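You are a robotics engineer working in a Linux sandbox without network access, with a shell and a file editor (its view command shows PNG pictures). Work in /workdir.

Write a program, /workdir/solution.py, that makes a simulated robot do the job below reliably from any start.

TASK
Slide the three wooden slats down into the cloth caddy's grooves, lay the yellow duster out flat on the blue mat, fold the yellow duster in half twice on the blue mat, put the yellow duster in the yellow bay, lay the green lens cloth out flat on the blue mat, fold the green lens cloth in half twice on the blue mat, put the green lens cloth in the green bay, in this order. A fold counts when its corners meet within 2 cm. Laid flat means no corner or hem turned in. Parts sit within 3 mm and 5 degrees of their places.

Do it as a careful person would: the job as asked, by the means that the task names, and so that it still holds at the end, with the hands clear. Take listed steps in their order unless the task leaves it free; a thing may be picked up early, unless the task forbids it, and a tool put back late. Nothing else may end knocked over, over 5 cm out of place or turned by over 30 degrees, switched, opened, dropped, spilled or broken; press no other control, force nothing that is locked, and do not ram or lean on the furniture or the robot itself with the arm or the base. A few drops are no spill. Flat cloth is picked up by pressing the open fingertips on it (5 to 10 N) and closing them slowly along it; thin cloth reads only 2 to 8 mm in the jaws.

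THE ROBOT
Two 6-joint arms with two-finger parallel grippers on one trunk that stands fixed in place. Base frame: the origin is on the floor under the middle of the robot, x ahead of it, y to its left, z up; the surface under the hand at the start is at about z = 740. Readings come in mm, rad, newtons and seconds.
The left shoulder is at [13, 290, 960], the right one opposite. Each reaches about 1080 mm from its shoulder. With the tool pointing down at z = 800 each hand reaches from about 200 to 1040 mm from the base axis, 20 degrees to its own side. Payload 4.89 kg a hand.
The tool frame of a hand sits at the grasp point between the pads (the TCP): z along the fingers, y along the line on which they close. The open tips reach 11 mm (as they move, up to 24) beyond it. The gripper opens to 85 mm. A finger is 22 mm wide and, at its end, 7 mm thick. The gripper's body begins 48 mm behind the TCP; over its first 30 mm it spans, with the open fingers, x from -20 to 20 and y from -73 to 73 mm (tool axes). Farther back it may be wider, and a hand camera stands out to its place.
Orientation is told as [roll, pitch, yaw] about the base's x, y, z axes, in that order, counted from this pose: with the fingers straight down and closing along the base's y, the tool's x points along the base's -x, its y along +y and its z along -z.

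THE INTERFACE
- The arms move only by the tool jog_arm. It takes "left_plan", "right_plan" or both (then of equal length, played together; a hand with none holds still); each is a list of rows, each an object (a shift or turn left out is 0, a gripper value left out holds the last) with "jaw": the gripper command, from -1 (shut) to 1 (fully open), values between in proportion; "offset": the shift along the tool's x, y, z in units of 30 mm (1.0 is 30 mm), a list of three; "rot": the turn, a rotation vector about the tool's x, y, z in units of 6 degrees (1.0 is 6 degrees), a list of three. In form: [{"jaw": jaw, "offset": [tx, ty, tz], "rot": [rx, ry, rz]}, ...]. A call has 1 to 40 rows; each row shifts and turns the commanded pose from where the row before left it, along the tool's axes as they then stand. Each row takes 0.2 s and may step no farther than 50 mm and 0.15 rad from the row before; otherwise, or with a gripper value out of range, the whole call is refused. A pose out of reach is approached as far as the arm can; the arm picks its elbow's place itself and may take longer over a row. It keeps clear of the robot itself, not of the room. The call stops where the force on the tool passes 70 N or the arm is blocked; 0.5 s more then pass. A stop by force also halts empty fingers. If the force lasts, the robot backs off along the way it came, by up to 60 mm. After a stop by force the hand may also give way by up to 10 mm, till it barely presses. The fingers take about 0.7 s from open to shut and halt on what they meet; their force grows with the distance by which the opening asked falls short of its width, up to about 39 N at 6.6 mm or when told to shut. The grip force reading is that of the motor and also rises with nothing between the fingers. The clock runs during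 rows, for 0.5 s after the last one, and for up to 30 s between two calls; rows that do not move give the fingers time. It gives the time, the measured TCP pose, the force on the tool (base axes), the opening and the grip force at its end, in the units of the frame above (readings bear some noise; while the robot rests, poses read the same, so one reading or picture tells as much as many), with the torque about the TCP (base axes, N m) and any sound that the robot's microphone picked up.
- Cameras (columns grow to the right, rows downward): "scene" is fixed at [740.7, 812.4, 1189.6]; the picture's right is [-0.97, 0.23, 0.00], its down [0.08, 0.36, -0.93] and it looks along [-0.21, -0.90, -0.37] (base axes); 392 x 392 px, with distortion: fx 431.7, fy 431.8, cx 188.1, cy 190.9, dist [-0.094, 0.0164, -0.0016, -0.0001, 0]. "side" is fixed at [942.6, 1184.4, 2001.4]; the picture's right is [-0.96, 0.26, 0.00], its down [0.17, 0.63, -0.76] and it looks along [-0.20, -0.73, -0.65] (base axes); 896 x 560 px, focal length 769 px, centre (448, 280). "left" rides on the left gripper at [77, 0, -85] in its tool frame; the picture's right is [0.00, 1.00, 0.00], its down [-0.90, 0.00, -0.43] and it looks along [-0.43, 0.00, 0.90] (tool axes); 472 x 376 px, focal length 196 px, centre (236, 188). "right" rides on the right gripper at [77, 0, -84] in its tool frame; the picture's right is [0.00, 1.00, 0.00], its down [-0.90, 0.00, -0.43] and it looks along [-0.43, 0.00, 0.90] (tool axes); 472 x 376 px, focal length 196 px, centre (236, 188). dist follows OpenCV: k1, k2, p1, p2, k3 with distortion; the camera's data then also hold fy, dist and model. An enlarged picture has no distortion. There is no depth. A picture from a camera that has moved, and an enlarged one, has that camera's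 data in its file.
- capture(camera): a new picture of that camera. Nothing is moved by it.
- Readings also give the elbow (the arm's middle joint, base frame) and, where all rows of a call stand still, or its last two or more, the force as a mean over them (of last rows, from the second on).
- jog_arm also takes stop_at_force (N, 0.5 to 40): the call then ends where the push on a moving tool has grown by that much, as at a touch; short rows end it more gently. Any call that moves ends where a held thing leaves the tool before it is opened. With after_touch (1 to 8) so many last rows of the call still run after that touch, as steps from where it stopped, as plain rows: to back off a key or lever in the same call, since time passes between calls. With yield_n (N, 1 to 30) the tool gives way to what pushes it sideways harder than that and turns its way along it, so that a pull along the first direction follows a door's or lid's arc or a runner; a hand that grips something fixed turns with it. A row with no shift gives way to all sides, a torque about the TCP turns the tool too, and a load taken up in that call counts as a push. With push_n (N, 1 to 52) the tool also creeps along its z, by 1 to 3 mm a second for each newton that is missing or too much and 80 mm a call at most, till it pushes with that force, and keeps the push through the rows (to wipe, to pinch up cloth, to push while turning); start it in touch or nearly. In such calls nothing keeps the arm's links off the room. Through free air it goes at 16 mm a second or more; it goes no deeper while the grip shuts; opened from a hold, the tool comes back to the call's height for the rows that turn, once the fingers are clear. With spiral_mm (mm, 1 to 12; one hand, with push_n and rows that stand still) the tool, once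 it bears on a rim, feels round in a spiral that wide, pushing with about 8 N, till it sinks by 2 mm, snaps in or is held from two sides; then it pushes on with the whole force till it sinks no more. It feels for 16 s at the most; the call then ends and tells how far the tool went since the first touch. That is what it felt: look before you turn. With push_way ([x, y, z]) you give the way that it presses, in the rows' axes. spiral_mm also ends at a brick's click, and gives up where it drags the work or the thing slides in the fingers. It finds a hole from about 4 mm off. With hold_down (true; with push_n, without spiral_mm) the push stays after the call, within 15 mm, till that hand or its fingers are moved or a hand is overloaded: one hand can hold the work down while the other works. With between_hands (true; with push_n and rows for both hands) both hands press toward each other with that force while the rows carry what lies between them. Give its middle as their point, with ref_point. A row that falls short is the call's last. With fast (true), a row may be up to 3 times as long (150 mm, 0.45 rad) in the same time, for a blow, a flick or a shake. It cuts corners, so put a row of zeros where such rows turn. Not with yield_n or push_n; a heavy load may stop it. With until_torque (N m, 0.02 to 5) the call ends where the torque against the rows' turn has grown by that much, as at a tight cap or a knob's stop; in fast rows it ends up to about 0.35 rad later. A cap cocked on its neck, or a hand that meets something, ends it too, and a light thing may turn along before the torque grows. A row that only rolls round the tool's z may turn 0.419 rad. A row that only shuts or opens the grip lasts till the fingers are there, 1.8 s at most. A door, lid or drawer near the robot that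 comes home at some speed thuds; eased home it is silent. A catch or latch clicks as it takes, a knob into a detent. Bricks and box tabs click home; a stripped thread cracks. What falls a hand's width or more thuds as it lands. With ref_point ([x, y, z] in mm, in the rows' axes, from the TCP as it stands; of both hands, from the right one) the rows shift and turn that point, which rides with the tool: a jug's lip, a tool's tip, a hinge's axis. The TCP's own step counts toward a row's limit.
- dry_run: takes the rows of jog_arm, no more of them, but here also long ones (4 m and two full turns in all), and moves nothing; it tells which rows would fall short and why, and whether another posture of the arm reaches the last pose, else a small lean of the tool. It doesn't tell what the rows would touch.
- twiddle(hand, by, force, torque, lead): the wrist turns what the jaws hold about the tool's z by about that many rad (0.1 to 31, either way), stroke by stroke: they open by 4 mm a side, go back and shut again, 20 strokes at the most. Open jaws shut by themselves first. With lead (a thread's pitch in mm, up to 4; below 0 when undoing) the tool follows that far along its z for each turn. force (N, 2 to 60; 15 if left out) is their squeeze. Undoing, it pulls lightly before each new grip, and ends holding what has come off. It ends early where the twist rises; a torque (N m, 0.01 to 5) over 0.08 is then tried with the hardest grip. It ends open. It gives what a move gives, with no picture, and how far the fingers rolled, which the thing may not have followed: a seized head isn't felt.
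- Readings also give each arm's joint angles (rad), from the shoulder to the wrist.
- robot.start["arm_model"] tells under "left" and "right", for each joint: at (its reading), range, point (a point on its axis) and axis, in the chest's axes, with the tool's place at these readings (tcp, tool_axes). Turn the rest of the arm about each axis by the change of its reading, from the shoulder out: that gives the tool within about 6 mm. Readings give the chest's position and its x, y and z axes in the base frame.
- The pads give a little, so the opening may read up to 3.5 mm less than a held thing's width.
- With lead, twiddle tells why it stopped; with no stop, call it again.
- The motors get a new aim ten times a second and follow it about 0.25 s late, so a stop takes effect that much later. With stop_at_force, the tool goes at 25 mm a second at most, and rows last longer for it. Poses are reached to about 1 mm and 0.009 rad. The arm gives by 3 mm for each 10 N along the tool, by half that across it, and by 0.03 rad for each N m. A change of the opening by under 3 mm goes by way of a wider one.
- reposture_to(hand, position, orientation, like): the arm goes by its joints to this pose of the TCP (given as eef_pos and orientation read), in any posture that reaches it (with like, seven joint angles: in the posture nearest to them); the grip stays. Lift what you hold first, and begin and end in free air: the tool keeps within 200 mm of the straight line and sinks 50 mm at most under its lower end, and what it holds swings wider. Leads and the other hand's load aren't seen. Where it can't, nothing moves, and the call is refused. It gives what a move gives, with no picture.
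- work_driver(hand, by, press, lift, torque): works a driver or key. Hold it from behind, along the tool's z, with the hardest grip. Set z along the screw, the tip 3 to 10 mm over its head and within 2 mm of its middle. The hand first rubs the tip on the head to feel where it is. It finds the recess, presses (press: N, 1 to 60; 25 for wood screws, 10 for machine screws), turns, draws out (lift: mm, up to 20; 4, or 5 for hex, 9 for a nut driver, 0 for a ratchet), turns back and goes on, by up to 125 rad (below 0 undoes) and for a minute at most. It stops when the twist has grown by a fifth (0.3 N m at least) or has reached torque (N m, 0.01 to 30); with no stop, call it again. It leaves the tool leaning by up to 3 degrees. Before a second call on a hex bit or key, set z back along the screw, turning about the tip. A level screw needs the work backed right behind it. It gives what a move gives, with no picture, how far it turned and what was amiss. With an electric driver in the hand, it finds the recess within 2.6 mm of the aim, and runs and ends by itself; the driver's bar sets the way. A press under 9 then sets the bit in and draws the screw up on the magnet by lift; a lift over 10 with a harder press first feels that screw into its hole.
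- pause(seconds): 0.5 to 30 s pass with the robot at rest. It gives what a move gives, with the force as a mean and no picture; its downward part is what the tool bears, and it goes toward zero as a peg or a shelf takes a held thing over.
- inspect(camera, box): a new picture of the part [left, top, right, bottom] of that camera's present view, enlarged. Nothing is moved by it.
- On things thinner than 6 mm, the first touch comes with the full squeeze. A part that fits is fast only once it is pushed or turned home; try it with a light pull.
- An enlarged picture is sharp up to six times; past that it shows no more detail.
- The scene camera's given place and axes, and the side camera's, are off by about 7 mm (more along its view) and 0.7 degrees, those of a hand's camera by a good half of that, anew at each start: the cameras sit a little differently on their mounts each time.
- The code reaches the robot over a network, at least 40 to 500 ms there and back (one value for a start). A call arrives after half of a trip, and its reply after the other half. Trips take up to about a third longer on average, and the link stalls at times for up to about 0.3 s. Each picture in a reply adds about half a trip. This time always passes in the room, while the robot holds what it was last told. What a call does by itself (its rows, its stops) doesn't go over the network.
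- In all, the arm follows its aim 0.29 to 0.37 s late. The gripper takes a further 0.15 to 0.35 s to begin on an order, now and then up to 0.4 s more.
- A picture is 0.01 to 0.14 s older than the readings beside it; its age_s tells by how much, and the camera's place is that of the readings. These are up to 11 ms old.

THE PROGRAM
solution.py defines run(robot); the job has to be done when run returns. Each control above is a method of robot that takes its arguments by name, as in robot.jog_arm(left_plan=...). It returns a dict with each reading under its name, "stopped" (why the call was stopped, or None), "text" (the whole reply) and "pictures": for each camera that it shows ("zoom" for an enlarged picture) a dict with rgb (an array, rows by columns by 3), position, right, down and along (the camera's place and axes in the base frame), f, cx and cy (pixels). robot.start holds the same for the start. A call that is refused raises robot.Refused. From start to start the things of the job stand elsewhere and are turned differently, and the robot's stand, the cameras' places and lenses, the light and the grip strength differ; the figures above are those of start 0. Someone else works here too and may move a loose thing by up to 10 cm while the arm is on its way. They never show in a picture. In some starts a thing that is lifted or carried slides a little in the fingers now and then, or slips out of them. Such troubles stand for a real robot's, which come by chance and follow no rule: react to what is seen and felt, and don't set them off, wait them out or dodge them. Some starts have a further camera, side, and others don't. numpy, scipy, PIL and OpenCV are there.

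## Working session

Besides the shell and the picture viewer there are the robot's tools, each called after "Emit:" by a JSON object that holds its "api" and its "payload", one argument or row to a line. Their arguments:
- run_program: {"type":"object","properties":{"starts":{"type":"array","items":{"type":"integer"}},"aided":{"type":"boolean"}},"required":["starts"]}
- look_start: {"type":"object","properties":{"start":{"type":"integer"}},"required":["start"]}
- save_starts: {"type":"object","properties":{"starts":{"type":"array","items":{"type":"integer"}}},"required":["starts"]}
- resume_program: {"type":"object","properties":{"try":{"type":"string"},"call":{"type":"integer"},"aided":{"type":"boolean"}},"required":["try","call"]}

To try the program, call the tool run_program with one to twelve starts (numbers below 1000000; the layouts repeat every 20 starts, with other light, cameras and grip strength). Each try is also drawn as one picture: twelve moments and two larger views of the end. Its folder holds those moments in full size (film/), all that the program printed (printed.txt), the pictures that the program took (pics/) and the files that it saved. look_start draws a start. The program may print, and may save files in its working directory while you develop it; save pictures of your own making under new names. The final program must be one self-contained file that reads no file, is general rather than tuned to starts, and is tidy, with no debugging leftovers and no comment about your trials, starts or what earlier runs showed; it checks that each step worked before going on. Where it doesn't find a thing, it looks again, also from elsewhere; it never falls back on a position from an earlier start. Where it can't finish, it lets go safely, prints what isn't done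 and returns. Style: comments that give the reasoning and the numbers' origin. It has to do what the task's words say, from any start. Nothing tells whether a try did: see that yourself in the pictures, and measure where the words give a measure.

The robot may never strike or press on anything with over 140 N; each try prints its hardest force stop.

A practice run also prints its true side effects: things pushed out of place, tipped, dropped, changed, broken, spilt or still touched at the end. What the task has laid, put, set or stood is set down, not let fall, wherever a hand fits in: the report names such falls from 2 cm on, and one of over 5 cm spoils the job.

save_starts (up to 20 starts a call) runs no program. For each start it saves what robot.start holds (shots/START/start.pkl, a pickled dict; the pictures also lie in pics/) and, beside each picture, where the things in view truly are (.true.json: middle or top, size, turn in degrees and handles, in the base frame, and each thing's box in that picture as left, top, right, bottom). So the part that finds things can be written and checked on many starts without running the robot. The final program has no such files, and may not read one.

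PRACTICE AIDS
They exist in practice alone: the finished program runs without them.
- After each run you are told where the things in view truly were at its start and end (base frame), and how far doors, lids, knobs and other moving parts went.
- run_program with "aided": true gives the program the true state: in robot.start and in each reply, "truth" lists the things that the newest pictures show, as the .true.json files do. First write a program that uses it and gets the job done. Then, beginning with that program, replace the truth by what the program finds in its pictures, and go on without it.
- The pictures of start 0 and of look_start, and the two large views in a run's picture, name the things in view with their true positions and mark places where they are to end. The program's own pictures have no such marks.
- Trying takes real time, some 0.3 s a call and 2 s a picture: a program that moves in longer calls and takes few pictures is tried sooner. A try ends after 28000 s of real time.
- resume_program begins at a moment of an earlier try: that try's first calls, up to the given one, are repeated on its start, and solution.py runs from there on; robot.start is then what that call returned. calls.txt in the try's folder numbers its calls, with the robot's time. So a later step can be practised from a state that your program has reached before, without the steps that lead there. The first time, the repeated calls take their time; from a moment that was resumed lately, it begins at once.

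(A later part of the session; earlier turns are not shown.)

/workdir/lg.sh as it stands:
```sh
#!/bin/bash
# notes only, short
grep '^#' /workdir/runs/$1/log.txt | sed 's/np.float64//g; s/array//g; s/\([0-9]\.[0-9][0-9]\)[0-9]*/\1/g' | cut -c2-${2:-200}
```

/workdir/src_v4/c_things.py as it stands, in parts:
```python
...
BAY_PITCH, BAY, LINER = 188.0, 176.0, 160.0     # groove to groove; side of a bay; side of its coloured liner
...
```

Emit:
{"api": "run_program", "payload": {
  "starts": [140,141,142,143,144,145,146,147,148,149,151,152],
  "aided": true
}}

```text
start 140: the program ran to its end; ended at 1401 s after 691 calls; force stops 0; side effects: none; picture: runs/030_start140/film.png
truly, at the start (base frame, mm): cloth caddy middle [635.0, -200.0, 760.0], turned -90.0 degrees; caddy slat middle [497.0, 8.0, 763.0], turned -134.0 degrees; caddy slat middle [701.0, 105.0, 763.0], turned 88.0 degrees; caddy slat middle [633.0, 29.0, 763.0], turned 88.0 degrees; yellow duster middle [554.0, 263.0, 754.0]; blue mat top [670.0, 100.0, 740.0], turned 90.0 degrees; yellow bay top [541.0, -200.0, 744.0], turned 0.0 degrees; green lens cloth middle [592.0, -436.0, 756.0]; green bay top [729.0, -200.0, 744.0], turned 0.0 degrees
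truly, at the end (base frame, mm): cloth caddy middle [637.0, -196.0, 760.0], turned -90.0 degrees; caddy slat middle [825.0, -196.0, 767.0], turned 90.0 degrees; caddy slat middle [637.0, -196.0, 767.0], turned 90.0 degrees; caddy slat middle [449.0, -196.0, 767.0], turned 90.0 degrees; yellow duster middle [541.0, -207.0, 751.0]; blue mat top [670.0, 100.0, 740.0], turned 90.0 degrees; yellow bay top [543.0, -196.0, 744.0], turned 0.0 degrees; green lens cloth middle [600.0, 130.0, 743.0]; green bay top [731.0, -196.0, 744.0], turned 0.0 degrees; red t-shirt middle [756.0, 582.0, 774.0]
Done: the slats
Done: the yellow duster
EXC TimeoutError('time cap')

start 141: the program ran to its end; ended at 1399 s after 612 calls; force stops 0; side effects: none; picture: runs/030_start141/film.png
truly, at the start (base frame, mm): cloth caddy middle [675.0, -200.0, 760.0], turned -91.0 degrees; caddy slat middle [531.0, 81.0, 763.0], turned -120.0 degrees; caddy slat middle [659.0, 37.0, 763.0], turned -116.0 degrees; caddy slat middle [820.0, 39.0, 763.0], turned -131.0 degrees; yellow duster middle [605.0, 215.0, 756.0]; blue mat top [720.0, 50.0, 740.0], turned 90.0 degrees; yellow bay top [581.0, -199.0, 744.0], turned -1.0 degrees; green lens cloth middle [642.0, -487.0, 756.0]; green bay top [769.0, -201.0, 744.0], turned -1.0 degrees
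truly, at the end (base frame, mm): cloth caddy middle [672.0, -197.0, 760.0], turned -91.0 degrees; caddy slat middle [672.0, -197.0, 767.0], turned 89.0 degrees; caddy slat middle [860.0, -200.0, 767.0], turned 89.0 degrees; caddy slat middle [484.0, -195.0, 767.0], turned 89.0 degrees; yellow duster middle [578.0, -189.0, 753.0]; blue mat top [720.0, 50.0, 740.0], turned 90.0 degrees; yellow bay top [578.0, -196.0, 744.0], turned -1.0 degrees; green lens cloth middle [764.0, -186.0, 755.0]; green bay top [766.0, -198.0, 744.0], turned -1.0 degrees
Done: the slats
Done: the yellow duster
Done: the green lens cloth

start 142: the program ran to its end; ended at 1402 s after 597 calls; force stops 0; side effects: none; picture: runs/030_start142/film.png
truly, at the start (base frame, mm): cloth caddy middle [540.0, -180.0, 760.0], turned -89.0 degrees; caddy slat middle [426.0, 74.0, 763.0], turned -88.0 degrees; caddy slat middle [481.0, 123.0, 763.0], turned 89.0 degrees; caddy slat middle [565.0, 75.0, 763.0], turned 111.0 degrees; yellow duster middle [454.0, 266.0, 756.0]; blue mat top [570.0, 100.0, 740.0], turned 90.0 degrees; yellow bay top [446.0, -182.0, 744.0], turned 1.0 degrees; green lens cloth middle [492.0, -437.0, 756.0]; green bay top [634.0, -179.0, 744.0], turned 1.0 degrees
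truly, at the end (base frame, mm): cloth caddy middle [539.0, -174.0, 760.0], turned -89.0 degrees; caddy slat middle [539.0, -174.0, 767.0], turned 91.0 degrees; caddy slat middle [350.0, -177.0, 767.0], turned -89.0 degrees; caddy slat middle [727.0, -172.0, 767.0], turned 91.0 degrees; yellow duster middle [444.0, -168.0, 752.0]; blue mat top [570.0, 100.0, 740.0], turned 90.0 degrees; yellow bay top [445.0, -175.0, 744.0], turned 1.0 degrees; green lens cloth middle [586.0, 90.0, 752.0]; green bay top [632.0, -173.0, 744.0], turned 1.0 degrees
Done: the slats
Done: the yellow duster
EXC TimeoutError('time cap')

start 143: the program ran to its end; ended at 1402 s after 647 calls; force stops 0; side effects: yellow wiper is still touched; picture: runs/030_start143/film.png
truly, at the start (base frame, mm): cloth caddy middle [460.0, -223.0, 760.0], turned -89.0 degrees; caddy slat middle [342.0, 32.0, 763.0], turned 82.0 degrees; caddy slat middle [452.0, 9.0, 763.0], turned -101.0 degrees; caddy slat middle [613.0, -10.0, 763.0], turned -82.0 degrees; yellow duster middle [404.0, 213.0, 754.0]; blue mat top [520.0, 50.0, 740.0], turned 90.0 degrees; yellow bay top [366.0, -225.0, 744.0], turned 1.0 degrees; green lens cloth middle [442.0, -487.0, 756.0]; green bay top [554.0, -222.0, 744.0], turned 1.0 degrees
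truly, at the end (base frame, mm): cloth caddy middle [465.0, -221.0, 760.0], turned -89.0 degrees; caddy slat middle [465.0, -221.0, 767.0], turned -89.0 degrees; caddy slat middle [653.0, -219.0, 767.0], turned 91.0 degrees; caddy slat middle [277.0, -224.0, 767.0], turned -89.0 degrees; yellow duster middle [555.0, 99.0, 744.0]; blue mat top [520.0, 50.0, 740.0], turned 90.0 degrees; yellow bay top [371.0, -222.0, 744.0], turned 1.0 degrees; green lens cloth middle [442.0, -487.0, 756.0]; green bay top [559.0, -219.0, 744.0], turned 1.0 degrees; red t-shirt middle [606.0, 531.0, 774.0]; orange t-shirt middle [823.0, 543.0, 771.0]
Done: the slats
EXC TimeoutError('time cap')

start 144: the program ran to its end; ended at 307 s after 134 calls; force stops 0; side effects: none; picture: runs/030_start144/film.png
truly, at the start (base frame, mm): cloth caddy middle [426.0, -172.0, 760.0], turned -91.0 degrees; caddy slat middle [611.0, 12.0, 763.0], turned 10.0 degrees; caddy slat middle [298.0, 120.0, 763.0], turned 83.0 degrees; caddy slat middle [531.0, 108.0, 763.0], turned 174.0 degrees; yellow duster middle [354.0, 266.0, 755.0]; blue mat top [470.0, 100.0, 740.0], turned 90.0 degrees; yellow bay top [332.0, -170.0, 744.0], turned -1.0 degrees; green lens cloth middle [392.0, -437.0, 756.0]; green bay top [520.0, -173.0, 744.0], turned -1.0 degrees
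truly, at the end (base frame, mm): cloth caddy middle [426.0, -170.0, 760.0], turned -91.0 degrees; caddy slat middle [614.0, -174.0, 767.0], turned -91.0 degrees; caddy slat middle [238.0, -166.0, 767.0], turned -91.0 degrees; caddy slat middle [426.0, -171.0, 767.0], turned 89.0 degrees; yellow duster middle [354.0, 265.0, 755.0]; blue mat top [470.0, 100.0, 740.0], turned 90.0 degrees; yellow bay top [332.0, -168.0, 744.0], turned -1.0 degrees; green lens cloth middle [392.0, -437.0, 756.0]; green bay top [520.0, -172.0, 744.0], turned -1.0 degrees; red t-shirt middle [556.0, 581.0, 774.0]
Done: the slats
Not done: the yellow duster, the green lens cloth (a free move was stopped: a pose was out of reach)

start 145: the program ran to its end; ended at 1402 s after 688 calls; force stops 0; side effects: green wiper is still touched; picture: runs/030_start145/film.png
truly, at the start (base frame, mm): cloth caddy middle [421.0, -184.0, 760.0], turned -91.0 degrees; caddy slat middle [308.0, 53.0, 763.0], turned 140.0 degrees; caddy slat middle [407.0, 28.0, 763.0], turned -91.0 degrees; caddy slat middle [490.0, 64.0, 763.0], turned 104.0 degrees; yellow duster middle [354.0, 263.0, 754.0]; blue mat top [470.0, 100.0, 740.0], turned 90.0 degrees; yellow bay top [327.0, -182.0, 744.0], turned -1.0 degrees; green lens cloth middle [392.0, -437.0, 756.0]; green bay top [515.0, -186.0, 744.0], turned -1.0 degrees
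truly, at the end (base frame, mm): cloth caddy middle [418.0, -182.0, 760.0], turned -91.0 degrees; caddy slat middle [418.0, -182.0, 767.0], turned 89.0 degrees; caddy slat middle [230.0, -178.0, 767.0], turned 89.0 degrees; caddy slat middle [606.0, -186.0, 767.0], turned 89.0 degrees; yellow duster middle [318.0, -185.0, 751.0]; blue mat top [470.0, 100.0, 740.0], turned 90.0 degrees; yellow bay top [324.0, -180.0, 744.0], turned -1.0 degrees; green lens cloth middle [543.0, 138.0, 743.0]; green bay top [512.0, -184.0, 744.0], turned -1.0 degrees; orange t-shirt middle [773.0, 593.0, 771.0]
Done: the slats
Done: the yellow duster
EXC TimeoutError('time cap')

start 146: the program ran to its end; ended at 1400 s after 629 calls; force stops 0; side effects: yellow wiper is still touched; picture: runs/030_start146/film.png
truly, at the start (base frame, mm): cloth caddy middle [435.0, -200.0, 760.0], turned -90.0 degrees; caddy slat middle [283.0, -9.0, 763.0], turned -131.0 degrees; caddy slat middle [584.0, 99.0, 763.0], turned 97.0 degrees; caddy slat middle [431.0, 5.0, 763.0], turned 73.0 degrees; yellow duster middle [354.0, 263.0, 754.0]; blue mat top [470.0, 100.0, 740.0], turned 90.0 degrees; yellow bay top [341.0, -200.0, 744.0], turned 0.0 degrees; green lens cloth middle [392.0, -437.0, 756.0]; green bay top [529.0, -200.0, 744.0], turned 0.0 degrees
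truly, at the end (base frame, mm): cloth caddy middle [434.0, -198.0, 760.0], turned -90.0 degrees; caddy slat middle [622.0, -199.0, 767.0], turned 90.0 degrees; caddy slat middle [246.0, -198.0, 767.0], turned 90.0 degrees; caddy slat middle [435.0, -198.0, 767.0], turned -90.0 degrees; yellow duster middle [377.0, 131.0, 888.0]; blue mat top [470.0, 100.0, 740.0], turned 90.0 degrees; green lens cloth middle [392.0, -437.0, 756.0]
Done: the slats
EXC TimeoutError('time cap')

start 147: the program ran to its end; ended at 1402 s after 684 calls; force stops 0; side effects: green wiper is still touched; picture: runs/030_start147/film.png
truly, at the start (base frame, mm): cloth caddy middle [532.0, -201.0, 760.0], turned -90.0 degrees; caddy slat middle [404.0, 54.0, 763.0], turned 107.0 degrees; caddy slat middle [494.0, 43.0, 763.0], turned -80.0 degrees; caddy slat middle [652.0, 94.0, 763.0], turned 3.0 degrees; yellow duster middle [454.0, 263.0, 754.0]; blue mat top [570.0, 100.0, 740.0], turned 90.0 degrees; yellow bay top [438.0, -202.0, 744.0], turned 0.0 degrees; green lens cloth middle [492.0, -437.0, 756.0]; green bay top [626.0, -200.0, 744.0], turned 0.0 degrees
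truly, at the end (base frame, mm): cloth caddy middle [534.0, -196.0, 760.0], turned -90.0 degrees; caddy slat middle [346.0, -195.0, 767.0], turned 90.0 degrees; caddy slat middle [722.0, -198.0, 767.0], turned -90.0 degrees; caddy slat middle [534.0, -197.0, 767.0], turned -90.0 degrees; yellow duster middle [455.0, -194.0, 760.0]; blue mat top [570.0, 100.0, 740.0], turned 90.0 degrees; yellow bay top [440.0, -196.0, 744.0], turned 0.0 degrees; green lens cloth middle [566.0, 125.0, 742.0]; green bay top [628.0, -197.0, 744.0], turned 0.0 degrees; red t-shirt middle [656.0, 582.0, 774.0]; orange t-shirt middle [873.0, 593.0, 771.0]
Done: the slats
Done: the yellow duster
EXC TimeoutError('time cap')

start 148: the program ran to its end; ended at 1402 s after 692 calls; force stops 0; side effects: green wiper is still touched; picture: runs/030_start148/film.png
truly, at the start (base frame, mm): cloth caddy middle [520.0, -157.0, 760.0], turned -91.0 degrees; caddy slat middle [393.0, 74.0, 763.0], turned 116.0 degrees; caddy slat middle [581.0, 75.0, 763.0], turned 176.0 degrees; caddy slat middle [640.0, -5.0, 763.0], turned -13.0 degrees; yellow duster middle [454.0, 263.0, 754.0]; blue mat top [570.0, 100.0, 740.0], turned 90.0 degrees; yellow bay top [426.0, -155.0, 744.0], turned -1.0 degrees; green lens cloth middle [492.0, -437.0, 756.0]; green bay top [614.0, -159.0, 744.0], turned -1.0 degrees
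truly, at the end (base frame, mm): cloth caddy middle [519.0, -155.0, 760.0], turned -91.0 degrees; caddy slat middle [331.0, -150.0, 767.0], turned 89.0 degrees; caddy slat middle [520.0, -155.0, 767.0], turned 89.0 degrees; caddy slat middle [707.0, -160.0, 767.0], turned -91.0 degrees; yellow duster middle [428.0, -147.0, 754.0]; blue mat top [570.0, 100.0, 740.0], turned 90.0 degrees; yellow bay top [426.0, -152.0, 744.0], turned -1.0 degrees; green lens cloth middle [362.0, 145.0, 949.0]; green bay top [613.0, -157.0, 744.0], turned -1.0 degrees
Done: the slats
Done: the yellow duster
EXC TimeoutError('time cap')

start 149: the program ran to its end; ended at 1403 s after 699 calls; force stops 0; side effects: yellow wiper is still touched; picture: runs/030_start149/film.png
truly, at the start (base frame, mm): cloth caddy middle [528.0, -195.0, 760.0], turned -90.0 degrees; caddy slat middle [347.0, 124.0, 763.0], turned -84.0 degrees; caddy slat middle [638.0, 69.0, 763.0], turned -69.0 degrees; caddy slat middle [440.0, 93.0, 763.0], turned -120.0 degrees; yellow duster middle [454.0, 263.0, 754.0]; blue mat top [570.0, 100.0, 740.0], turned 90.0 degrees; yellow bay top [434.0, -195.0, 744.0], turned 0.0 degrees; green lens cloth middle [492.0, -437.0, 756.0]; green bay top [622.0, -196.0, 744.0], turned 0.0 degrees
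truly, at the end (base frame, mm): cloth caddy middle [529.0, -193.0, 760.0], turned -90.0 degrees; caddy slat middle [341.0, -192.0, 767.0], turned 90.0 degrees; caddy slat middle [529.0, -193.0, 767.0], turned -90.0 degrees; caddy slat middle [717.0, -193.0, 767.0], turned 90.0 degrees; yellow duster middle [785.0, 132.0, 915.0]; blue mat top [570.0, 100.0, 740.0], turned 90.0 degrees; yellow bay top [435.0, -192.0, 744.0], turned 0.0 degrees; green lens cloth middle [492.0, -437.0, 756.0]; green bay top [623.0, -193.0, 744.0], turned 0.0 degrees
Done: the slats
EXC TimeoutError('time cap')

start 151: the program ran to its end; ended at 1401 s after 646 calls; force stops 0; side effects: yellow wiper is still touched; picture: runs/030_start151/film.png
truly, at the start (base frame, mm): cloth caddy middle [485.0, -200.0, 760.0], turned -90.0 degrees; caddy slat middle [332.0, 123.0, 763.0], turned -132.0 degrees; caddy slat middle [459.0, 46.0, 763.0], turned -90.0 degrees; caddy slat middle [548.0, 18.0, 763.0], turned -54.0 degrees; yellow duster middle [407.0, 263.0, 756.0]; blue mat top [520.0, 100.0, 740.0], turned 90.0 degrees; yellow bay top [391.0, -200.0, 744.0], turned 0.0 degrees; green lens cloth middle [442.0, -437.0, 756.0]; green bay top [579.0, -200.0, 744.0], turned 0.0 degrees
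truly, at the end (base frame, mm): cloth caddy middle [486.0, -196.0, 760.0], turned -90.0 degrees; caddy slat middle [674.0, -197.0, 767.0], turned 90.0 degrees; caddy slat middle [298.0, -196.0, 767.0], turned 90.0 degrees; caddy slat middle [486.0, -196.0, 767.0], turned -90.0 degrees; yellow duster middle [790.0, 123.0, 913.0]; blue mat top [520.0, 100.0, 740.0], turned 90.0 degrees; yellow bay top [392.0, -196.0, 744.0], turned 0.0 degrees; green lens cloth middle [442.0, -437.0, 756.0]; green bay top [580.0, -196.0, 744.0], turned 0.0 degrees
Done: the slats
EXC TimeoutError('time cap')

start 152: the program ran to its end; ended at 1403 s after 626 calls; force stops 0; side effects: yellow wiper is still touched; picture: runs/030_start152/film.png
truly, at the start (base frame, mm): cloth caddy middle [435.0, -200.0, 760.0], turned -90.0 degrees; caddy slat middle [285.0, 35.0, 763.0], turned 94.0 degrees; caddy slat middle [549.0, 11.0, 763.0], turned -114.0 degrees; caddy slat middle [419.0, 45.0, 763.0], turned -109.0 degrees; yellow duster middle [354.0, 263.0, 754.0]; blue mat top [470.0, 100.0, 740.0], turned 90.0 degrees; yellow bay top [341.0, -200.0, 744.0], turned 0.0 degrees; green lens cloth middle [392.0, -437.0, 756.0]; green bay top [529.0, -200.0, 744.0], turned 0.0 degrees
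truly, at the end (base frame, mm): cloth caddy middle [437.0, -201.0, 760.0], turned -90.0 degrees; caddy slat middle [249.0, -201.0, 767.0], turned -90.0 degrees; caddy slat middle [625.0, -200.0, 767.0], turned 90.0 degrees; caddy slat middle [438.0, -201.0, 767.0], turned 90.0 degrees; yellow duster middle [561.0, 125.0, 745.0]; blue mat top [470.0, 100.0, 740.0], turned 90.0 degrees; yellow bay top [343.0, -201.0, 744.0], turned 0.0 degrees; green lens cloth middle [392.0, -437.0, 756.0]; green bay top [531.0, -201.0, 744.0], turned 0.0 degrees; red t-shirt middle [556.0, 581.0, 774.0]; orange t-shirt middle [773.0, 593.0, 771.0]
Done: the slats
EXC TimeoutError('time cap')
```

```bash
cd /workdir; cat > ev.py <<'EOF'
import sys,re,glob
for d in sorted(glob.glob('runs/%s*'%sys.argv[1])):
    out=[]
    for l in open(d+'/log.txt'):
        if not l.startswith('#'): continue
        m=re.match(r'#t=(\d+) (.*)',l); t,s=m.group(1),m.group(2)
        if s.startswith('spot'): out.append('\n   [%s]'%t)
        elif s.startswith('outline'):
            w=s.split(); out.append(('v' if w[1]=='down' else '')+'%d'%round(100*float(w[2])))
        elif s.startswith('pinched'):
            v=[float(x) for x in re.findall(r'[\d.]+',s.split(']')[-2])]
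            out.append(('|' if len(v)==2 else '!') if min(v)>1.25 else 'x')
        elif s.startswith('FLAT'): out.append(' FLAT ')
        elif s.startswith('folded'): out.append(' F%s:%s '%(s.split()[1],s.split()[-1]))
        elif s.startswith('OPEN'): out.append('OPEN ')
        elif s.startswith('draw taut'): out.append('~')
        elif s.startswith('lying'): out.append('(l%s)'%s.split()[1])
        elif s.startswith('IN BAY'): out.append(' BAY(%s,%s)@%s '%(s.split()[2],s.split()[3],t))
        elif s.startswith(('TROUBLE','NO ','FETCH','LOST','TRAVEL')): out.append(' <%s> '%s[:22].strip())
    print(d[5:],''.join(out))
EOF
python3 ev.py 030
```

```text
030_start140 
   [132]35|81|98|v78|99 FLAT | F1:3 |(l0.0) F2:5 ! BAY(0,0.094)@372 
   [378]27!44|72|72|99|v76|97|v70| <LOST> 29|65|95|v69|73x70|67|82|95|v82|98|v76|98|v72|81|76|v62|62|57|67!60|94|
030_start141 
   [158]33|44|46|52|97|v81|99x98|98|v74|98|v84x85|95|v79|99 FLAT | F1:5 |(l0.0) F2:12 ! BAY(0,0.141)@829 
   [836]27!41|57|97|v80|99|v85|100 FLAT | F1:5 |(l0.0) F1:17 OPEN |49|55|98 FLAT | F1:3 |(l0.0) F2:8 ! BAY(0,0.092)@1394 
030_start142 
   [177]36|86|99 FLAT | F1:9 |(l0.0) F2:7 ! BAY(0,0.065)@378 
   [385]27!46|83|96|v77|100 FLAT | F1:5 |(l0.0) F1:21 OPEN |57|98~99|v81|100 FLAT | F1:13 |(l0.0) F2:8 ! BAY(0,0.228)@938  <FETCH True> !23|86|v71| <LOST> 41 <TRAVEL STOPPED a pose>  <TRAVEL STOPPED a pose>  <TRAVEL STOPPED a pose>  <TROUBLE a free move wa> 
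   [1131]42|72|74|98 FLAT | F1:11 |(l0.0) F2:6 ! BAY(0,0.421)@1368  <FETCH True> !
030_start143 
   [145]35|80|97|v85|98~98~100 FLAT | F1:3 |(l0.0) F2:4 ! BAY(2475,0.238)@445  <FETCH True> !30|68|74|77|80|v52x50|99x98|97|v82|99|v77|98|v80|100|v77|98|v78|96|v76|98 FLAT | F1:5 |(l0.0) F1:7 OPEN |52|57|96|v75
030_start144 
   [164]33 <TRAVEL STOPPED a pose>  <TRAVEL STOPPED a pose>  <TROUBLE a free move wa> 
   [214]33 <TRAVEL STOPPED a pose>  <TRAVEL STOPPED a pose>  <TROUBLE a free move wa> 
   [264]33 <TRAVEL STOPPED a pose>  <TRAVEL STOPPED a pose>  <TROUBLE a free move wa> 
030_start145 
   [138]35|71|99|v80|100 FLAT | F1:3 |(l0.0) F2:9 ! BAY(0,0.026)@386 
   [392]27!55|99 FLAT | F1:5 |(l0.0) F1:5 OPEN |90|v82|100 FLAT | F1:7 OPEN |41| <LOST> 44x44|78|98|v81|99 FLAT | F1:5 |(l0.0) F1:1 OPEN |54|96|v77|97~99 FLAT | F1:15 |(l0.02) F1:22 OPEN |84|84x85|86|v76| <LOST> 97|v79
030_start146 
   [146]35|85|97|v85|101 FLAT | F1:2 |(l0.0) F1:3 OPEN |46| <LOST> 38!37|59|97|v81|97|v73|98|v79|99|v83|96|v80|96|v76|98~99 FLAT | F1:5 |(l0.0) F2:8 ! BAY(0,0.181)@1083  <FETCH True> !24|32|27|45|59|97|v74|98|
030_start147 
   [128]35|78|99 FLAT | F1:3 |(l0.0) F2:11 ! BAY(0,0.317)@304  <FETCH True> !31|74|97|v81|100~101 FLAT | F1:6 OPEN |49|93|v82|99|v83|96|v75|96|v76|97|v73|87|v72|76|94|v83|100 FLAT | F1:6 |(l0.0) F2:8 ! BAY(0,0.098)@1159 
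   [1164]27! <TRAVEL STOPPED a pose> 42|77|99|v82|100|v77|
030_start148 
   [122]36|87|v84|101 FLAT | F1:6 |(l0.0) F1:6 OPEN |40|62| <LOST> 34|57|84|94|v82|98|v84|96|v81|99 FLAT | F1:42 OPEN |41|49|46|50|49!45|43|53x53|48|81|89|v70x73|98 FLAT | F1:10 |(l0.0) F2:10 ! BAY(0,0.134)@1329 
   [1335]27!38|
030_start149 
   [128]36|84|101 FLAT | F1:9 |(l0.0) F1:42 OPEN |92|v81x82|100|v83x81x80|89|v64|84|87x86|78|v81|100 FLAT | F1:7 |(l0.0) F1:4 OPEN |54| <LOST> 38!36x34!25!38|45|46!32!30!30!36x36|46|88|v74|92|v82x82|86|v75|
030_start151 
   [146]39|86|98|v78|98|v85|100|v78|99x99|99|v82|100|v75|98|v66x65|99|v81|99|v77|98|v79|99|v78|97|v74|98|v78|99|v74|100|v78x77|93|v83|99|v80|
030_start152 
   [160]35x35x36|83|90|v72|100|v76|98~99 FLAT | F1:6 |(l0.0) F1:9 OPEN |50|89|v64|76|97|v80|98 FLAT | F1:5 |(l0.0) F1:5 OPEN |49|81|95|v78x78|99 FLAT | F1:15 |(l0.0) F1:13 OPEN |55|66|96|v77|98|v72|97|
```

```bash
cd /workdir; for d in $(ls runs | grep '^030'); do ./lg.sh $d 190 | grep -A5 'fold (' | grep 'pinched\|keep\|lying\|folded\|fold (' | sed "s/'left'/L/g; s/'right'/R/g; s/  */ /g; s/\[ /[/g" | awk -v d=${d#030_start} '/fold \(/{printf "\n%s %s %s%s ",d,$1,$3,$4; next} {$1=""; printf "%s",$0}'; done | cut -c1-200
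```

```text
140 t=306 (14.0,0.3)  pinched [R, L] [4.2, 5.2] [4.2, 4.7] lying 0.0 folded 2 [137.1 135.5 138.4 138.2] [1.4 0.7 0.4 1.7] [1.3 1.7 1.2 1.4] 2 2 miss 5
141 t=750 (14.0,0.3)  pinched [R, L] [4.7, 3.3] [4.3, 3.3] lying 0.0 folded 2 [139.9 140.3 139.9 141.7] [2.8 1.1 3.6 3.3] [1.2 1.2 1.6 2. ] 1 1 miss 12
141 t=1131 (14.0,0.3)  pinched [R, L] [2.5, 3.2] [2.5, 3.2] lying 0.0 folded 1 [133.9 253.8 144.6 278.7] [3. 0.7 1.3 14.7] [1.3 6. 6.6 9.5] 5 6 miss 17
141 t=1314 (14.0,0.3)  pinched [R, L] [5.1, 5.7] [4.7, 5.7] lying 0.0 folded 2 [140.3 136.9 138.9 138.3] [2.4 2.2 1.7 2.3] [1.1 1.3 1.1 1.1] 1 2 miss 8
142 t=303 (14.0,0.3)  pinched [R, L] [4.7, 4.2] [4.5, 4.2] lying 0.0 folded 2 [138. 138.3 138. 139.7] [1.9 1.7 1.5 4. ] [1.7 1.1 1.1 1.6] 2 2 miss 7
142 t=625 (14.0,0.3)  pinched [R, L] [2.3, 4.0] [2.3, 3.6] lying 0.0 folded 1 [147.1 248.1 132.9 275.1] [17.2 0.8 0.7 3.4] [8.7 4.7 1.6 14.2] 4 9 miss 21
142 t=860 (14.0,0.3)  pinched [R, L] [6.3, 4.2] [3.6, 4.2] lying 0.0 folded 2 [140.2 136.4 140.2 137.8] [1. 1. 1.5 1.8] [1.5 1.1 1.3 1.1] 2 1 miss 8
142 t=1289 (14.0,0.3)  pinched [R, L] [4.5, 4.8] [4.0, 4.3] lying 0.0 folded 2 [135.9 139.6 137.3 139.6] [2.6 2.1 4.6 1.4] [1.8 1.4 2.2 1.6] 2 1 miss 6
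143 t=375 (14.0,0.3)  pinched [R, L] [4.4, 3.6] [4.4, 3.6] lying 0.0 folded 2 [136.3 138. 137.7 138.1] [1.4 2.3 2.3 1.4] [1.1 1.2 1.5 1.4] 1 2 miss 4
143 t=1207 (14.0,0.3)  pinched [R, L] [5.4, 2.9] [2.2, 2.9] lying 0.0 folded 1 [140.2 247. 134. 271.8] [12. 0.9 1.9 3.5] [3.7 4.7 1. 9.1] 6 8 miss 7
145 t=318 (14.0,0.3)  pinched [R, L] [4.2, 3.6] [3.4, 3.6] lying 0.0 folded 2 [136.6 140.7 138. 139.3] [3. 2.4 2.7 1.7] [1.1 1.2 1.2 1. ] 1 1 miss 9
145 t=497 (14.0,0.3)  pinched [R, L] [3.2, 4.1] [2.8, 4.1] lying 0.0 folded 1 [139.2 251.2 135.8 241.4] [1.6 8.5 4.5 1.7] [1.3 5.9 1.3 10.4] 4 7 miss 5
145 t=924 (14.0,0.3)  pinched [R, L] [2.5, 4.1] [2.7, 4.1] lying 0.0 folded 1 [135.8 244.8 136. 254.4] [1.6 1.8 1.3 3.5] [1. 4.7 1.5 2.4] 4 3 miss 1
145 t=1140 (14.0,0.3)  pinched [R, L] [2.9, 1.6] [2.5, 1.6] lying 0.02 folded 1 [145.1 287. 131.9 244.7] [0.9 38.9 9.1 1.4] [36.3 21.8 5.3 11.3] 13 16 miss 22
146 t=326 (14.0,0.3)  pinched [R, L] [2.6, 3.5] [2.6, 3.5] lying 0.0 folded 1 [135.7 227.9 138. 258.8] [14.5 0.3 3.2 3.7] [6.6 11.4 2.2 11.3] 13 12 miss 3
146 t=1011 (14.0,0.3)  pinched [R, L] [4.5, 4.2] [4.5, 4.2] lying 0.0 folded 2 [138.5 138.9 139.9 136.1] [1.3 3.2 3.9 1.5] [1.2 1.1 1.3 1.2] 2 2 miss 8
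147 t=239 (14.0,0.3)  pinched [R, L] [5.1, 4.2] [5.1, 3.9] lying 0.0 folded 2 [139.4 139.7 136.6 141.1] [2.3 1.7 2.3 2.2] [1. 1.2 1.2 1.1] 1 2 miss 11
147 t=1092 (14.0,0.3)  pinched [R, L] [5.1, 4.1] [4.8, 4.1] lying 0.0 folded 2 [138.7 140.1 137.3 140. ] [2.1 2.2 1.2 2.4] [1.2 1.1 1.1 1.2] 1 2 miss 8
148 t=266 (14.0,0.3)  pinched [R, L] [5.3, 3.3] [2.6, 3.3] lying 0.0 folded 1 [136.2 227.6 139.5 252.4] [3.6 4.8 0.7 8.3] [1.6 4.4 1.3 5.3] 2 7 miss 6
148 t=1266 (14.0,0.3)  pinched [R, L] [4.7, 3.9] [4.7, 3.9] lying 0.0 folded 2 [140.4 139.5 139. 138.1] [1.4 3.1 4.6 2.1] [1.4 2.7 1.4 1.3] 3 1 miss 10
149 t=232 (14.0,0.3)  pinched [R, L] [2.9, 4.5] [2.6, 4.5] lying 0.0 folded 1 [133.4 268. 157.7 239.3] [1. 3.2 26.6 1. ] [1.1 23.4 17.3 7.3] 5 11 miss 42
149 t=718 (14.0,0.3)  pinched [R, L] [2.3, 3.6] [2.3, 2.9] lying 0.0 folded 1 [137.4 242.7 137.3 276.6] [16.3 0.5 0.5 2.7] [8.5 11.3 2.2 12.3] 14 12 miss 4
152 t=488 (14.0,0.3)  pinched [R, L] [4.1, 3.1] [2.3, 3.1] lying 0.0 folded 1 [141.1 257.5 132.8 274. ] [11.7 0.7 0.6 1.7] [3.8 4. 1.2 9. ] 3 5 miss 9
152 t=813 (14.0,0.3)  pinched [R, L] [2.3, 5.5] [2.3, 4.7] lying 0.0 folded 1 [136.8 250.7 134. 264.3] [14.4 0.6 2.9 2.2] [6.7 6. 1.1 11.5] 7 4 miss 5
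152 t=1087 (14.0,0.3)  pinched [R, L] [5.2, 4.2] [2.3, 4.2] lying 0.0 folded 1 [137. 239.9 142. 280. ] [5.3 0.5 0.9 22.5] [4.6 7.9 14.6 14.8] 7 12 miss 13
```

```bash
cd /workdir; grep -n "" runs/030_start144/log.txt | sed -n '/spot/,$p' | head -24 | cut -c1-420; echo; grep -B6 -A3 'TRAVEL STOPPED' runs/030_start142/log.txt | head -24 | cut -c1-420
```

```text
71:#t=164 spot [550. 154.] 215.5
72:   t=168.4 w=222 l n8 p[ 396.2  261.7 1076.5] e[1.2 0.1 1.5] F[-0.2  0.6  0.2] o85.1 | r n8 p[ 431.7 -311.5 1078.8] e[ 1.7 -1.5 -1.2] F[ 0.3  0.2 -0.8] o85.1 |   
73:#t=168 pic 1 TRUE d[126 138 142 165 200 205] z[12  7  1 12] top 57.0
74:#t=168 outline up 0.331 [178.2 167.2 185.7 177.8] [21.  35.9  1.2 50.2] [25.7 31.5 40.5 43.7] 2 16
75:#t=168 lay False -1.949500490053873 {'left': 1.0307708161739981, 'right': -0.40618193801068614} {'left': 0.3, 'right': 0.17} -0.35 -0.0
76:   t=172.1 w=227 r n3 p[ 431.8 -311.5 1078.8] e[ 1.8 -1.5 -1.2] F[ 0.2 -0.  -0.2] o85.1 |   
77:   t=174.6 w=230 l n7 p[ 430.9  478.8 1081. ] e[ 0.9 -1.2  1. ] F[-0.2  0.5  0.2] o85.1 |   
78:   t=179.2 w=235 l n21 p[455.7 260.3 885. ] e[-1.3  5.9 83.8] F[ 0.3 -0.6 -0.6] o32.1 | r n21 p[323.3 317.9 877. ] e[  2.  -10.3  76.5] F[ 0.1  0.6 -0.2] o32.2 |   left hand out of reach, approached as far as the arm can: row 18 (row 18: the arm would meet the other arm; short by 15.0 mm and 0.087 rad) / right hand out of reach, approached as far as the arm can: row 18 (row 18: the arm would meet the other arm; sh
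79:#t=179 STOP left hand out of reach, approached as far as the arm can: row 18 (row 18: the arm would meet the other arm; short by 15.0 mm and 0.087 rad) right hand
80:#t=179 TRAVEL STOPPED a pose was out of reach
81:   t=184.2 w=240 l n19 p[ 429.   481.7 1080.1] e[-1.   1.7  0.1] F[ 0.8  0.8 -0.6] o32.1 |   
82:   t=189.0 w=244 r n19 p[ 430.  -307.5 1082.4] e[0.  2.5 2.4] F[ 0.2 -0.7  0. ] o32.2 |   
83:   t=193.9 w=249 l n21 p[455.2 261.4 883.5] e[-1.8  7.  82.3] F[ 0.4  0.  -0.7] o32.1 | r n21 p[320.9 317.3 877.5] e[ -0.4 -10.9  77. ] F[-1.5  0.4 -0.1] o32.2 |   left hand out of reach, approached as far as the arm can: row 18 (row 18: the arm would meet the other arm; short by 12.0 mm and 0.07 rad) / right hand out of reach, approached as far as the arm can: row 18 (row 18: the arm would meet the other arm; sho
84:#t=194 STOP left hand out of reach, approached as far as the arm can: row 18 (row 18: the arm would meet the other arm; short by 12.0 mm and 0.07 rad) right hand 
85:#t=194 TRAVEL STOPPED a pose was out of reach
86:   t=198.9 w=255 l n19 p[ 429.6  480.  1080. ] e[-0.4  0.   0. ] F[0.2 0.1 0.7] o32.1 |   
87:   t=203.7 w=260 r n19 p[ 432.2 -308.6 1082. ] e[2.2 1.4 2. ] F[-0.8 -0.3  0.8] o32.2 |   
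88:#t=204 TROUBLE a free move was stopped: a pose was out of reach
89:   t=205.4 w=261 l n3 p[ 429.7  480.  1080. ] e[-0.3  0.   0. ] F[-0.3 -0.2  0. ] o32.1 |   
90:   t=207.1 w=263 r n3 p[ 432.3 -308.5 1082.1] e[2.3 1.5 2.1] F[-0.1  0.1 -0.1] o32.2 |   
91:   t=209.9 w=265 l n9 p[ 381.9  199.7 1119.3] e[ 1.4 -0.3 -0.7] F[-0.5  0.3 -0.9] o85.1 | r n9 p[ 381.1 -198.5 1121.9] e[0.6 1.5 1.9] F[-0.4  0.3 -0.1] o85.3 |   
92:   t=213.9 w=271 l n8 p[ 602.1  200.8 1120.9] e[1.6 0.8 0.9] F[ 0.6 -0.4 -1.2] o85.1 | r n8 p[ 602.3 -199.4 1121.7] e[1.8 0.6 1.7] F[-0.4 -0.5  0.5] o85.3 |   
93:#t=214 spot [550. 154.] 215.5
94:   t=218.1 w=277 l n8 p[ 395.6  261.9 1076.6] e[0.  0.7 1.6] F[0.6 0.8 0. ] o85.1 | r n8 p[ 432.  -308.4 1080. ] e[2.  1.6 0. ] F[-0.2  0.1  0.5] o85.3 |   

   t=1082.7 w=2892 l n25 p[ 599.1  151.2 1074.7] e[ 1.2  0.2 -0.3] F[-0.3 -0.6 -0.5] o32.2 | r n25 p[ 429.7 -310.3 1079.4] e[-0.3 -0.3 -0.6] F[ 0.3 -0.8  0. ] o32.1 |   
#t=1083 pic 33 TRUE d[147 157 181 198 222 309] z[ 1 16  4 20] top 37.0
#t=1083 outline up 0.414 [226.7 185.  209.6 183.8] [14.4 17.8  2.2 46.9] [ 8.3 12.8 36.8 44.6] 12 21
#t=1083 lay False 1.9387040221577987 {'right': -1.3725587954553742, 'left': -1.2575386467754686} {'right': 0.17, 'left': 0.17} 0.35 -0.0
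   t=1088.4 w=2898 l n20 p[435.9 298.2 871.6] e[ 1.3  0.9 71.1] F[-0.5  0.2  0.4] o32.2 | r n20 p[580.5 350.3 872.7] e[-3.  -4.7 72.2] F[-0.5  0.6  0.2] o32.1 |   right hand out of reach, approached as far as the arm can: row 17 (row 17: joint 3 at its end (1 is at the shoulder); short by 5.0 mm and 0.017 rad)
#t=1088 STOP right hand out of reach, approached as far as the arm can: row 17 (row 17: joint 3 at its end (1 is at the shoulder); short by 5.0 mm and 0.017 rad)
#t=1088 TRAVEL STOPPED a pose was out of reach
   t=1093.5 w=2901 r n20 p[ 431.9 -310.  1078.2] e[ 1.9  0.  -1.8] F[-1.  -0.6 -0.6] o32.1 |   
   t=1096.2 w=2903 l n9 p[ 430.   478.8 1080.5] e[ 0.  -1.2  0.5] F[-0.5  0.4  0.1] o32.2 |   
   t=1100.8 w=2906 l n20 p[433.5 297.5 870.7] e[-1.1  0.2 70.2] F[-0.1  0.2 -0.2] o32.2 | r n20 p[581.2 349.8 874.1] e[-2.3 -5.2 73.6] F[-0.5 -0.7  0.5] o32.1 |   right hand out of reach, approached as far as the arm can: row 17 (row 17: joint 3 at its end (1 is at the shoulder); short by 7.0 mm and 0.017 rad)
#t=1101 STOP right hand out of reach, approached as far as the arm can: row 17 (row 17: joint 3 at its end (1 is at the shoulder); short by 7.0 mm and 0.017 rad)
#t=1101 TRAVEL STOPPED a pose was out of reach
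   t=1105.8 w=2910 r n20 p[ 431.1 -310.6 1079.9] e[ 1.1 -0.6 -0.1] F[0.7 0.3 0.2] o32.1 |   
   t=1108.6 w=2912 l n9 p[ 430.5  480.3 1079.6] e[ 0.5  0.3 -0.4] F[ 0.5 -0.5 -0.1] o32.2 |   
   t=1113.3 w=2915 l n20 p[434.3 296.1 872. ] e[-0.3 -1.2 71.5] F[-1.3  0.1 -0.1] o32.2 | r n20 p[583.2 348.6 874. ] e[-0.3 -6.4 73.5] F[-0.1 -0.3  0. ] o32.1 |   right hand out of reach, approached as far as the arm can: row 17 (row 17: joint 3 at its end (1 is at the shoulder); short by 8.0 mm and 0.017 rad)
#t=1113 STOP right hand out of reach, approached as far as the arm can: row 17 (row 17: joint 3 at its end (1 is at the shoulder); short by 8.0 mm and 0.017 rad)
#t=1113 TRAVEL STOPPED a pose was out of reach
   t=1118.3 w=2918 r n20 p[ 427.8 -310.7 1081.6] e[-2.2 -0.7  1.6] F[-0.9  0.2  0.1] o32.1 |   
   t=1121.2 w=2921 l n9 p[ 430.6  481.6 1080.1] e[0.6 1.6 0.1] F[ 0.1 -1.   0.6] o32.2 |   
#t=1121 TROUBLE a free move was stopped: a pose was out of reach
```

```bash
cd /workdir; ls runs/030_start14*/o*_v.png runs/030_start15*/o*_v.png | wc -l; python3 - <<'EOF'
import glob,cv2,numpy as np
fs=sorted(glob.glob('runs/030_start*/o*_v.png'))
t=[]
for f in fs:
    im=cv2.imread(f); im=im[150:376,100:372].copy(); 
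    full=cv2.imread(f); im[-34:,:170]=full[-34:,:170]
    cv2.putText(im,f[14:17]+' '+f.split('/')[-1][:3],(3,16),cv2.FONT_HERSHEY_SIMPLEX,0.55,(255,255,255),2)
    t.append(im)
while len(t)%5: t.append(np.zeros_like(t[0]))
cv2.imwrite('v/m.png',np.vstack([np.hstack(t[i:i+5]) for i in range(0,len(t),5)]))
EOF
```

```text
25
```

View /workdir/v/m.png

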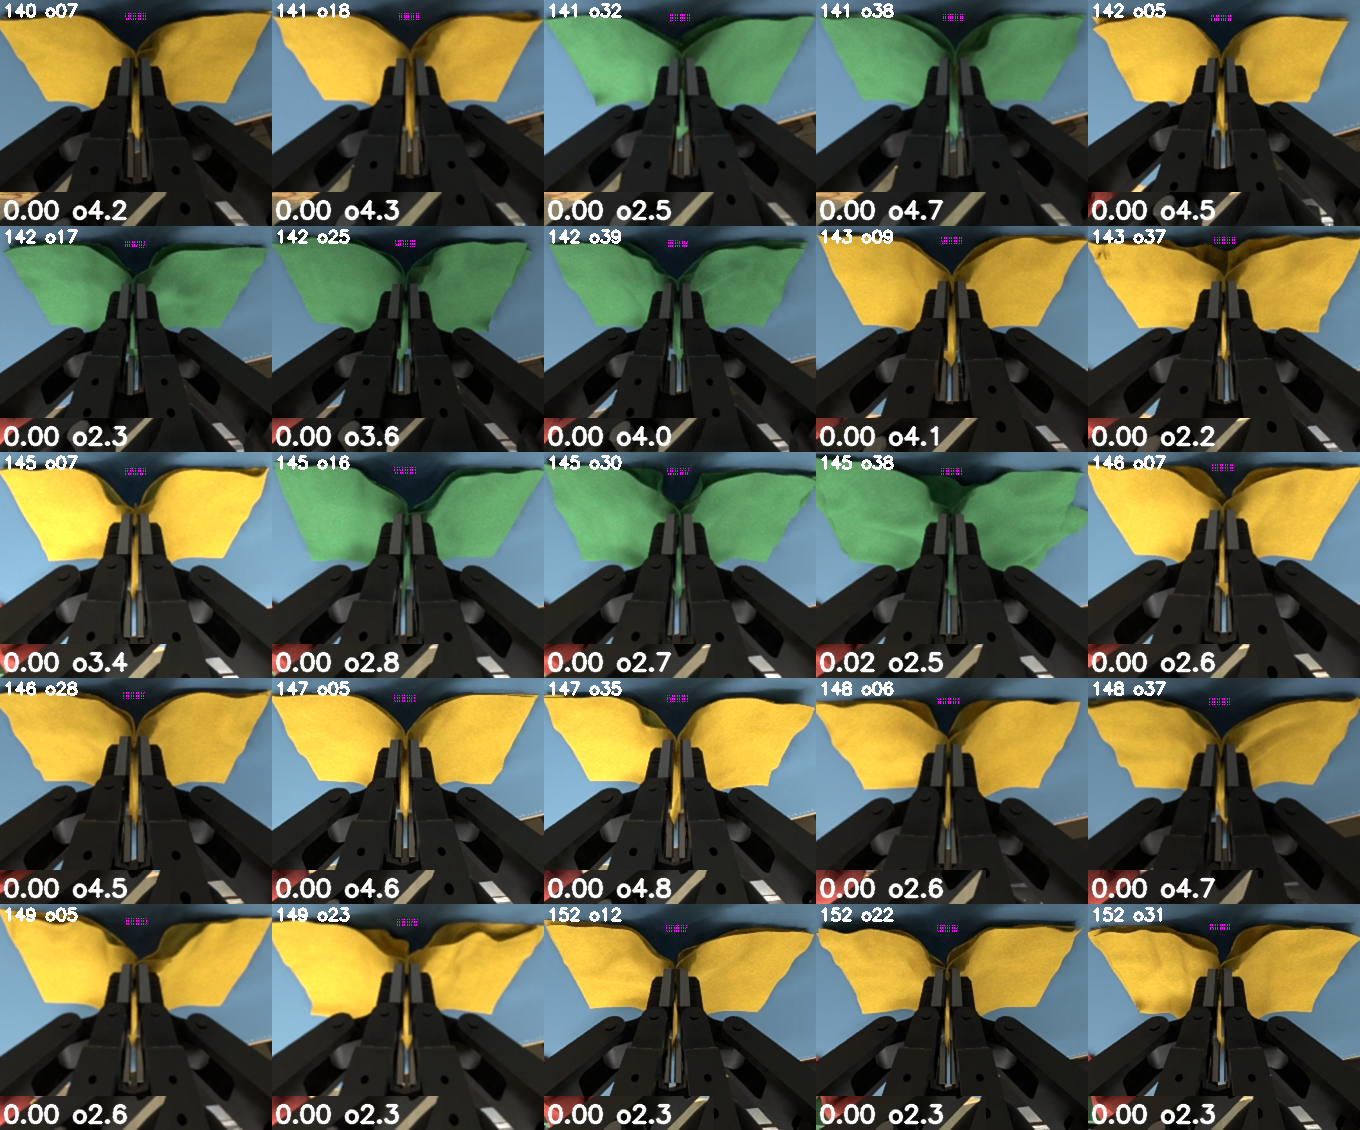

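```bash
cd /workdir; ls runs | sed 's/_.*//' | uniq -c | tr '\n' ' '; ls runs/027_start*/ -d; ls runs/030_start140 | grep -v '^o[0-9]' ; for b in 022 023 024 025 026 027; do echo "== $b"; for d in runs/${b}_*; do grep -h '^#' $d/log.txt 2>/dev/null | grep -i -A2 'fold' | grep -i 'pinch\|fold' | sed "s/np.float64//g; s/array//g; s/'left'/L/g; s/'right'/R/g; s/  */ /g" | cut -c1-130; done | head -14; done
```

```text
      1 002       1 003       1 004       1 005       8 006       4 007       1 008       1 009       8 010       1 011       2 012      10 013       1 014       1 015       1 016       1 017       1 018       1 019       1 020       1 021       1 022      12 023      12 024       1 025       1 026       1 027      12 028      12 029      12 030 runs/027_start19/
calls.txt
film
film.png
log.txt
pics
printed.txt
solution.py
== 022
== 023
#t=478 fold 1.504688658528396 {R: 0.0, L: 0.0} {R: 0.0, L: 0.0} -0.7 [-0.8 0.6]
#t=495 pinched [2.5, 2.4] [2.5, 2.4]
#t=516 fold1 0.506 [135.7 273.8 135.7 275.1] [1.7 2.4 1.8 1.1] [1.3 1.5 1.3 1.2] 1 1
#t=516 fold 0.8796454624093313 {R: -8.881784197001252e-16, L: -8.881784197001252e-16} {R: 0.17, L: 0.17} 0.0 [-1. -0.]
#t=531 pinched [2.5, 4.2] [2.5, 4.2]
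#t=553 fold2 0.287 [132.7 171.2 158. 140.5] [ 0.9 2. 34.9 6.4] [ 1.1 24.7 32.1 4.3] 5 11
#t=1031 fold 0.670754492128097 {R: 0.0, L: 0.0} {R: 0.0, L: 0.17} 0.0 [-1. -0.]
#t=1046 pinched [3.3, 1.6] [3.3, 1.6]
#t=1068 fold2 0.342 [203.6 139. 217.7 142. ] [47. 1.8 13.2 0.7] [35.6 10.2 10. 43.3] 5 17
#t=1068 fold 1.3813807255703558 {L: 0.0, R: 0.0} {L: 0.17, R: 0.17} 0.0 [-1. -0.]
#t=1084 pinched [3.2, 3.5] [3.2, 3.4]
#t=1104 fold2 0.275 [165.5 177. 99.2 150.6] [33.1 16.8 2.1 4.2] [27. 20.2 11.5 26. ] 28 22
#t=325 fold -0.3339074129672488 {R: 0.0, L: 0.0} {R: 0.0, L: 0.0} -0.7 [-0.8 0.6]
#t=340 pinched [2.6, 2.4] [2.6, 2.4]
== 024
== 025
== 026
== 027
```

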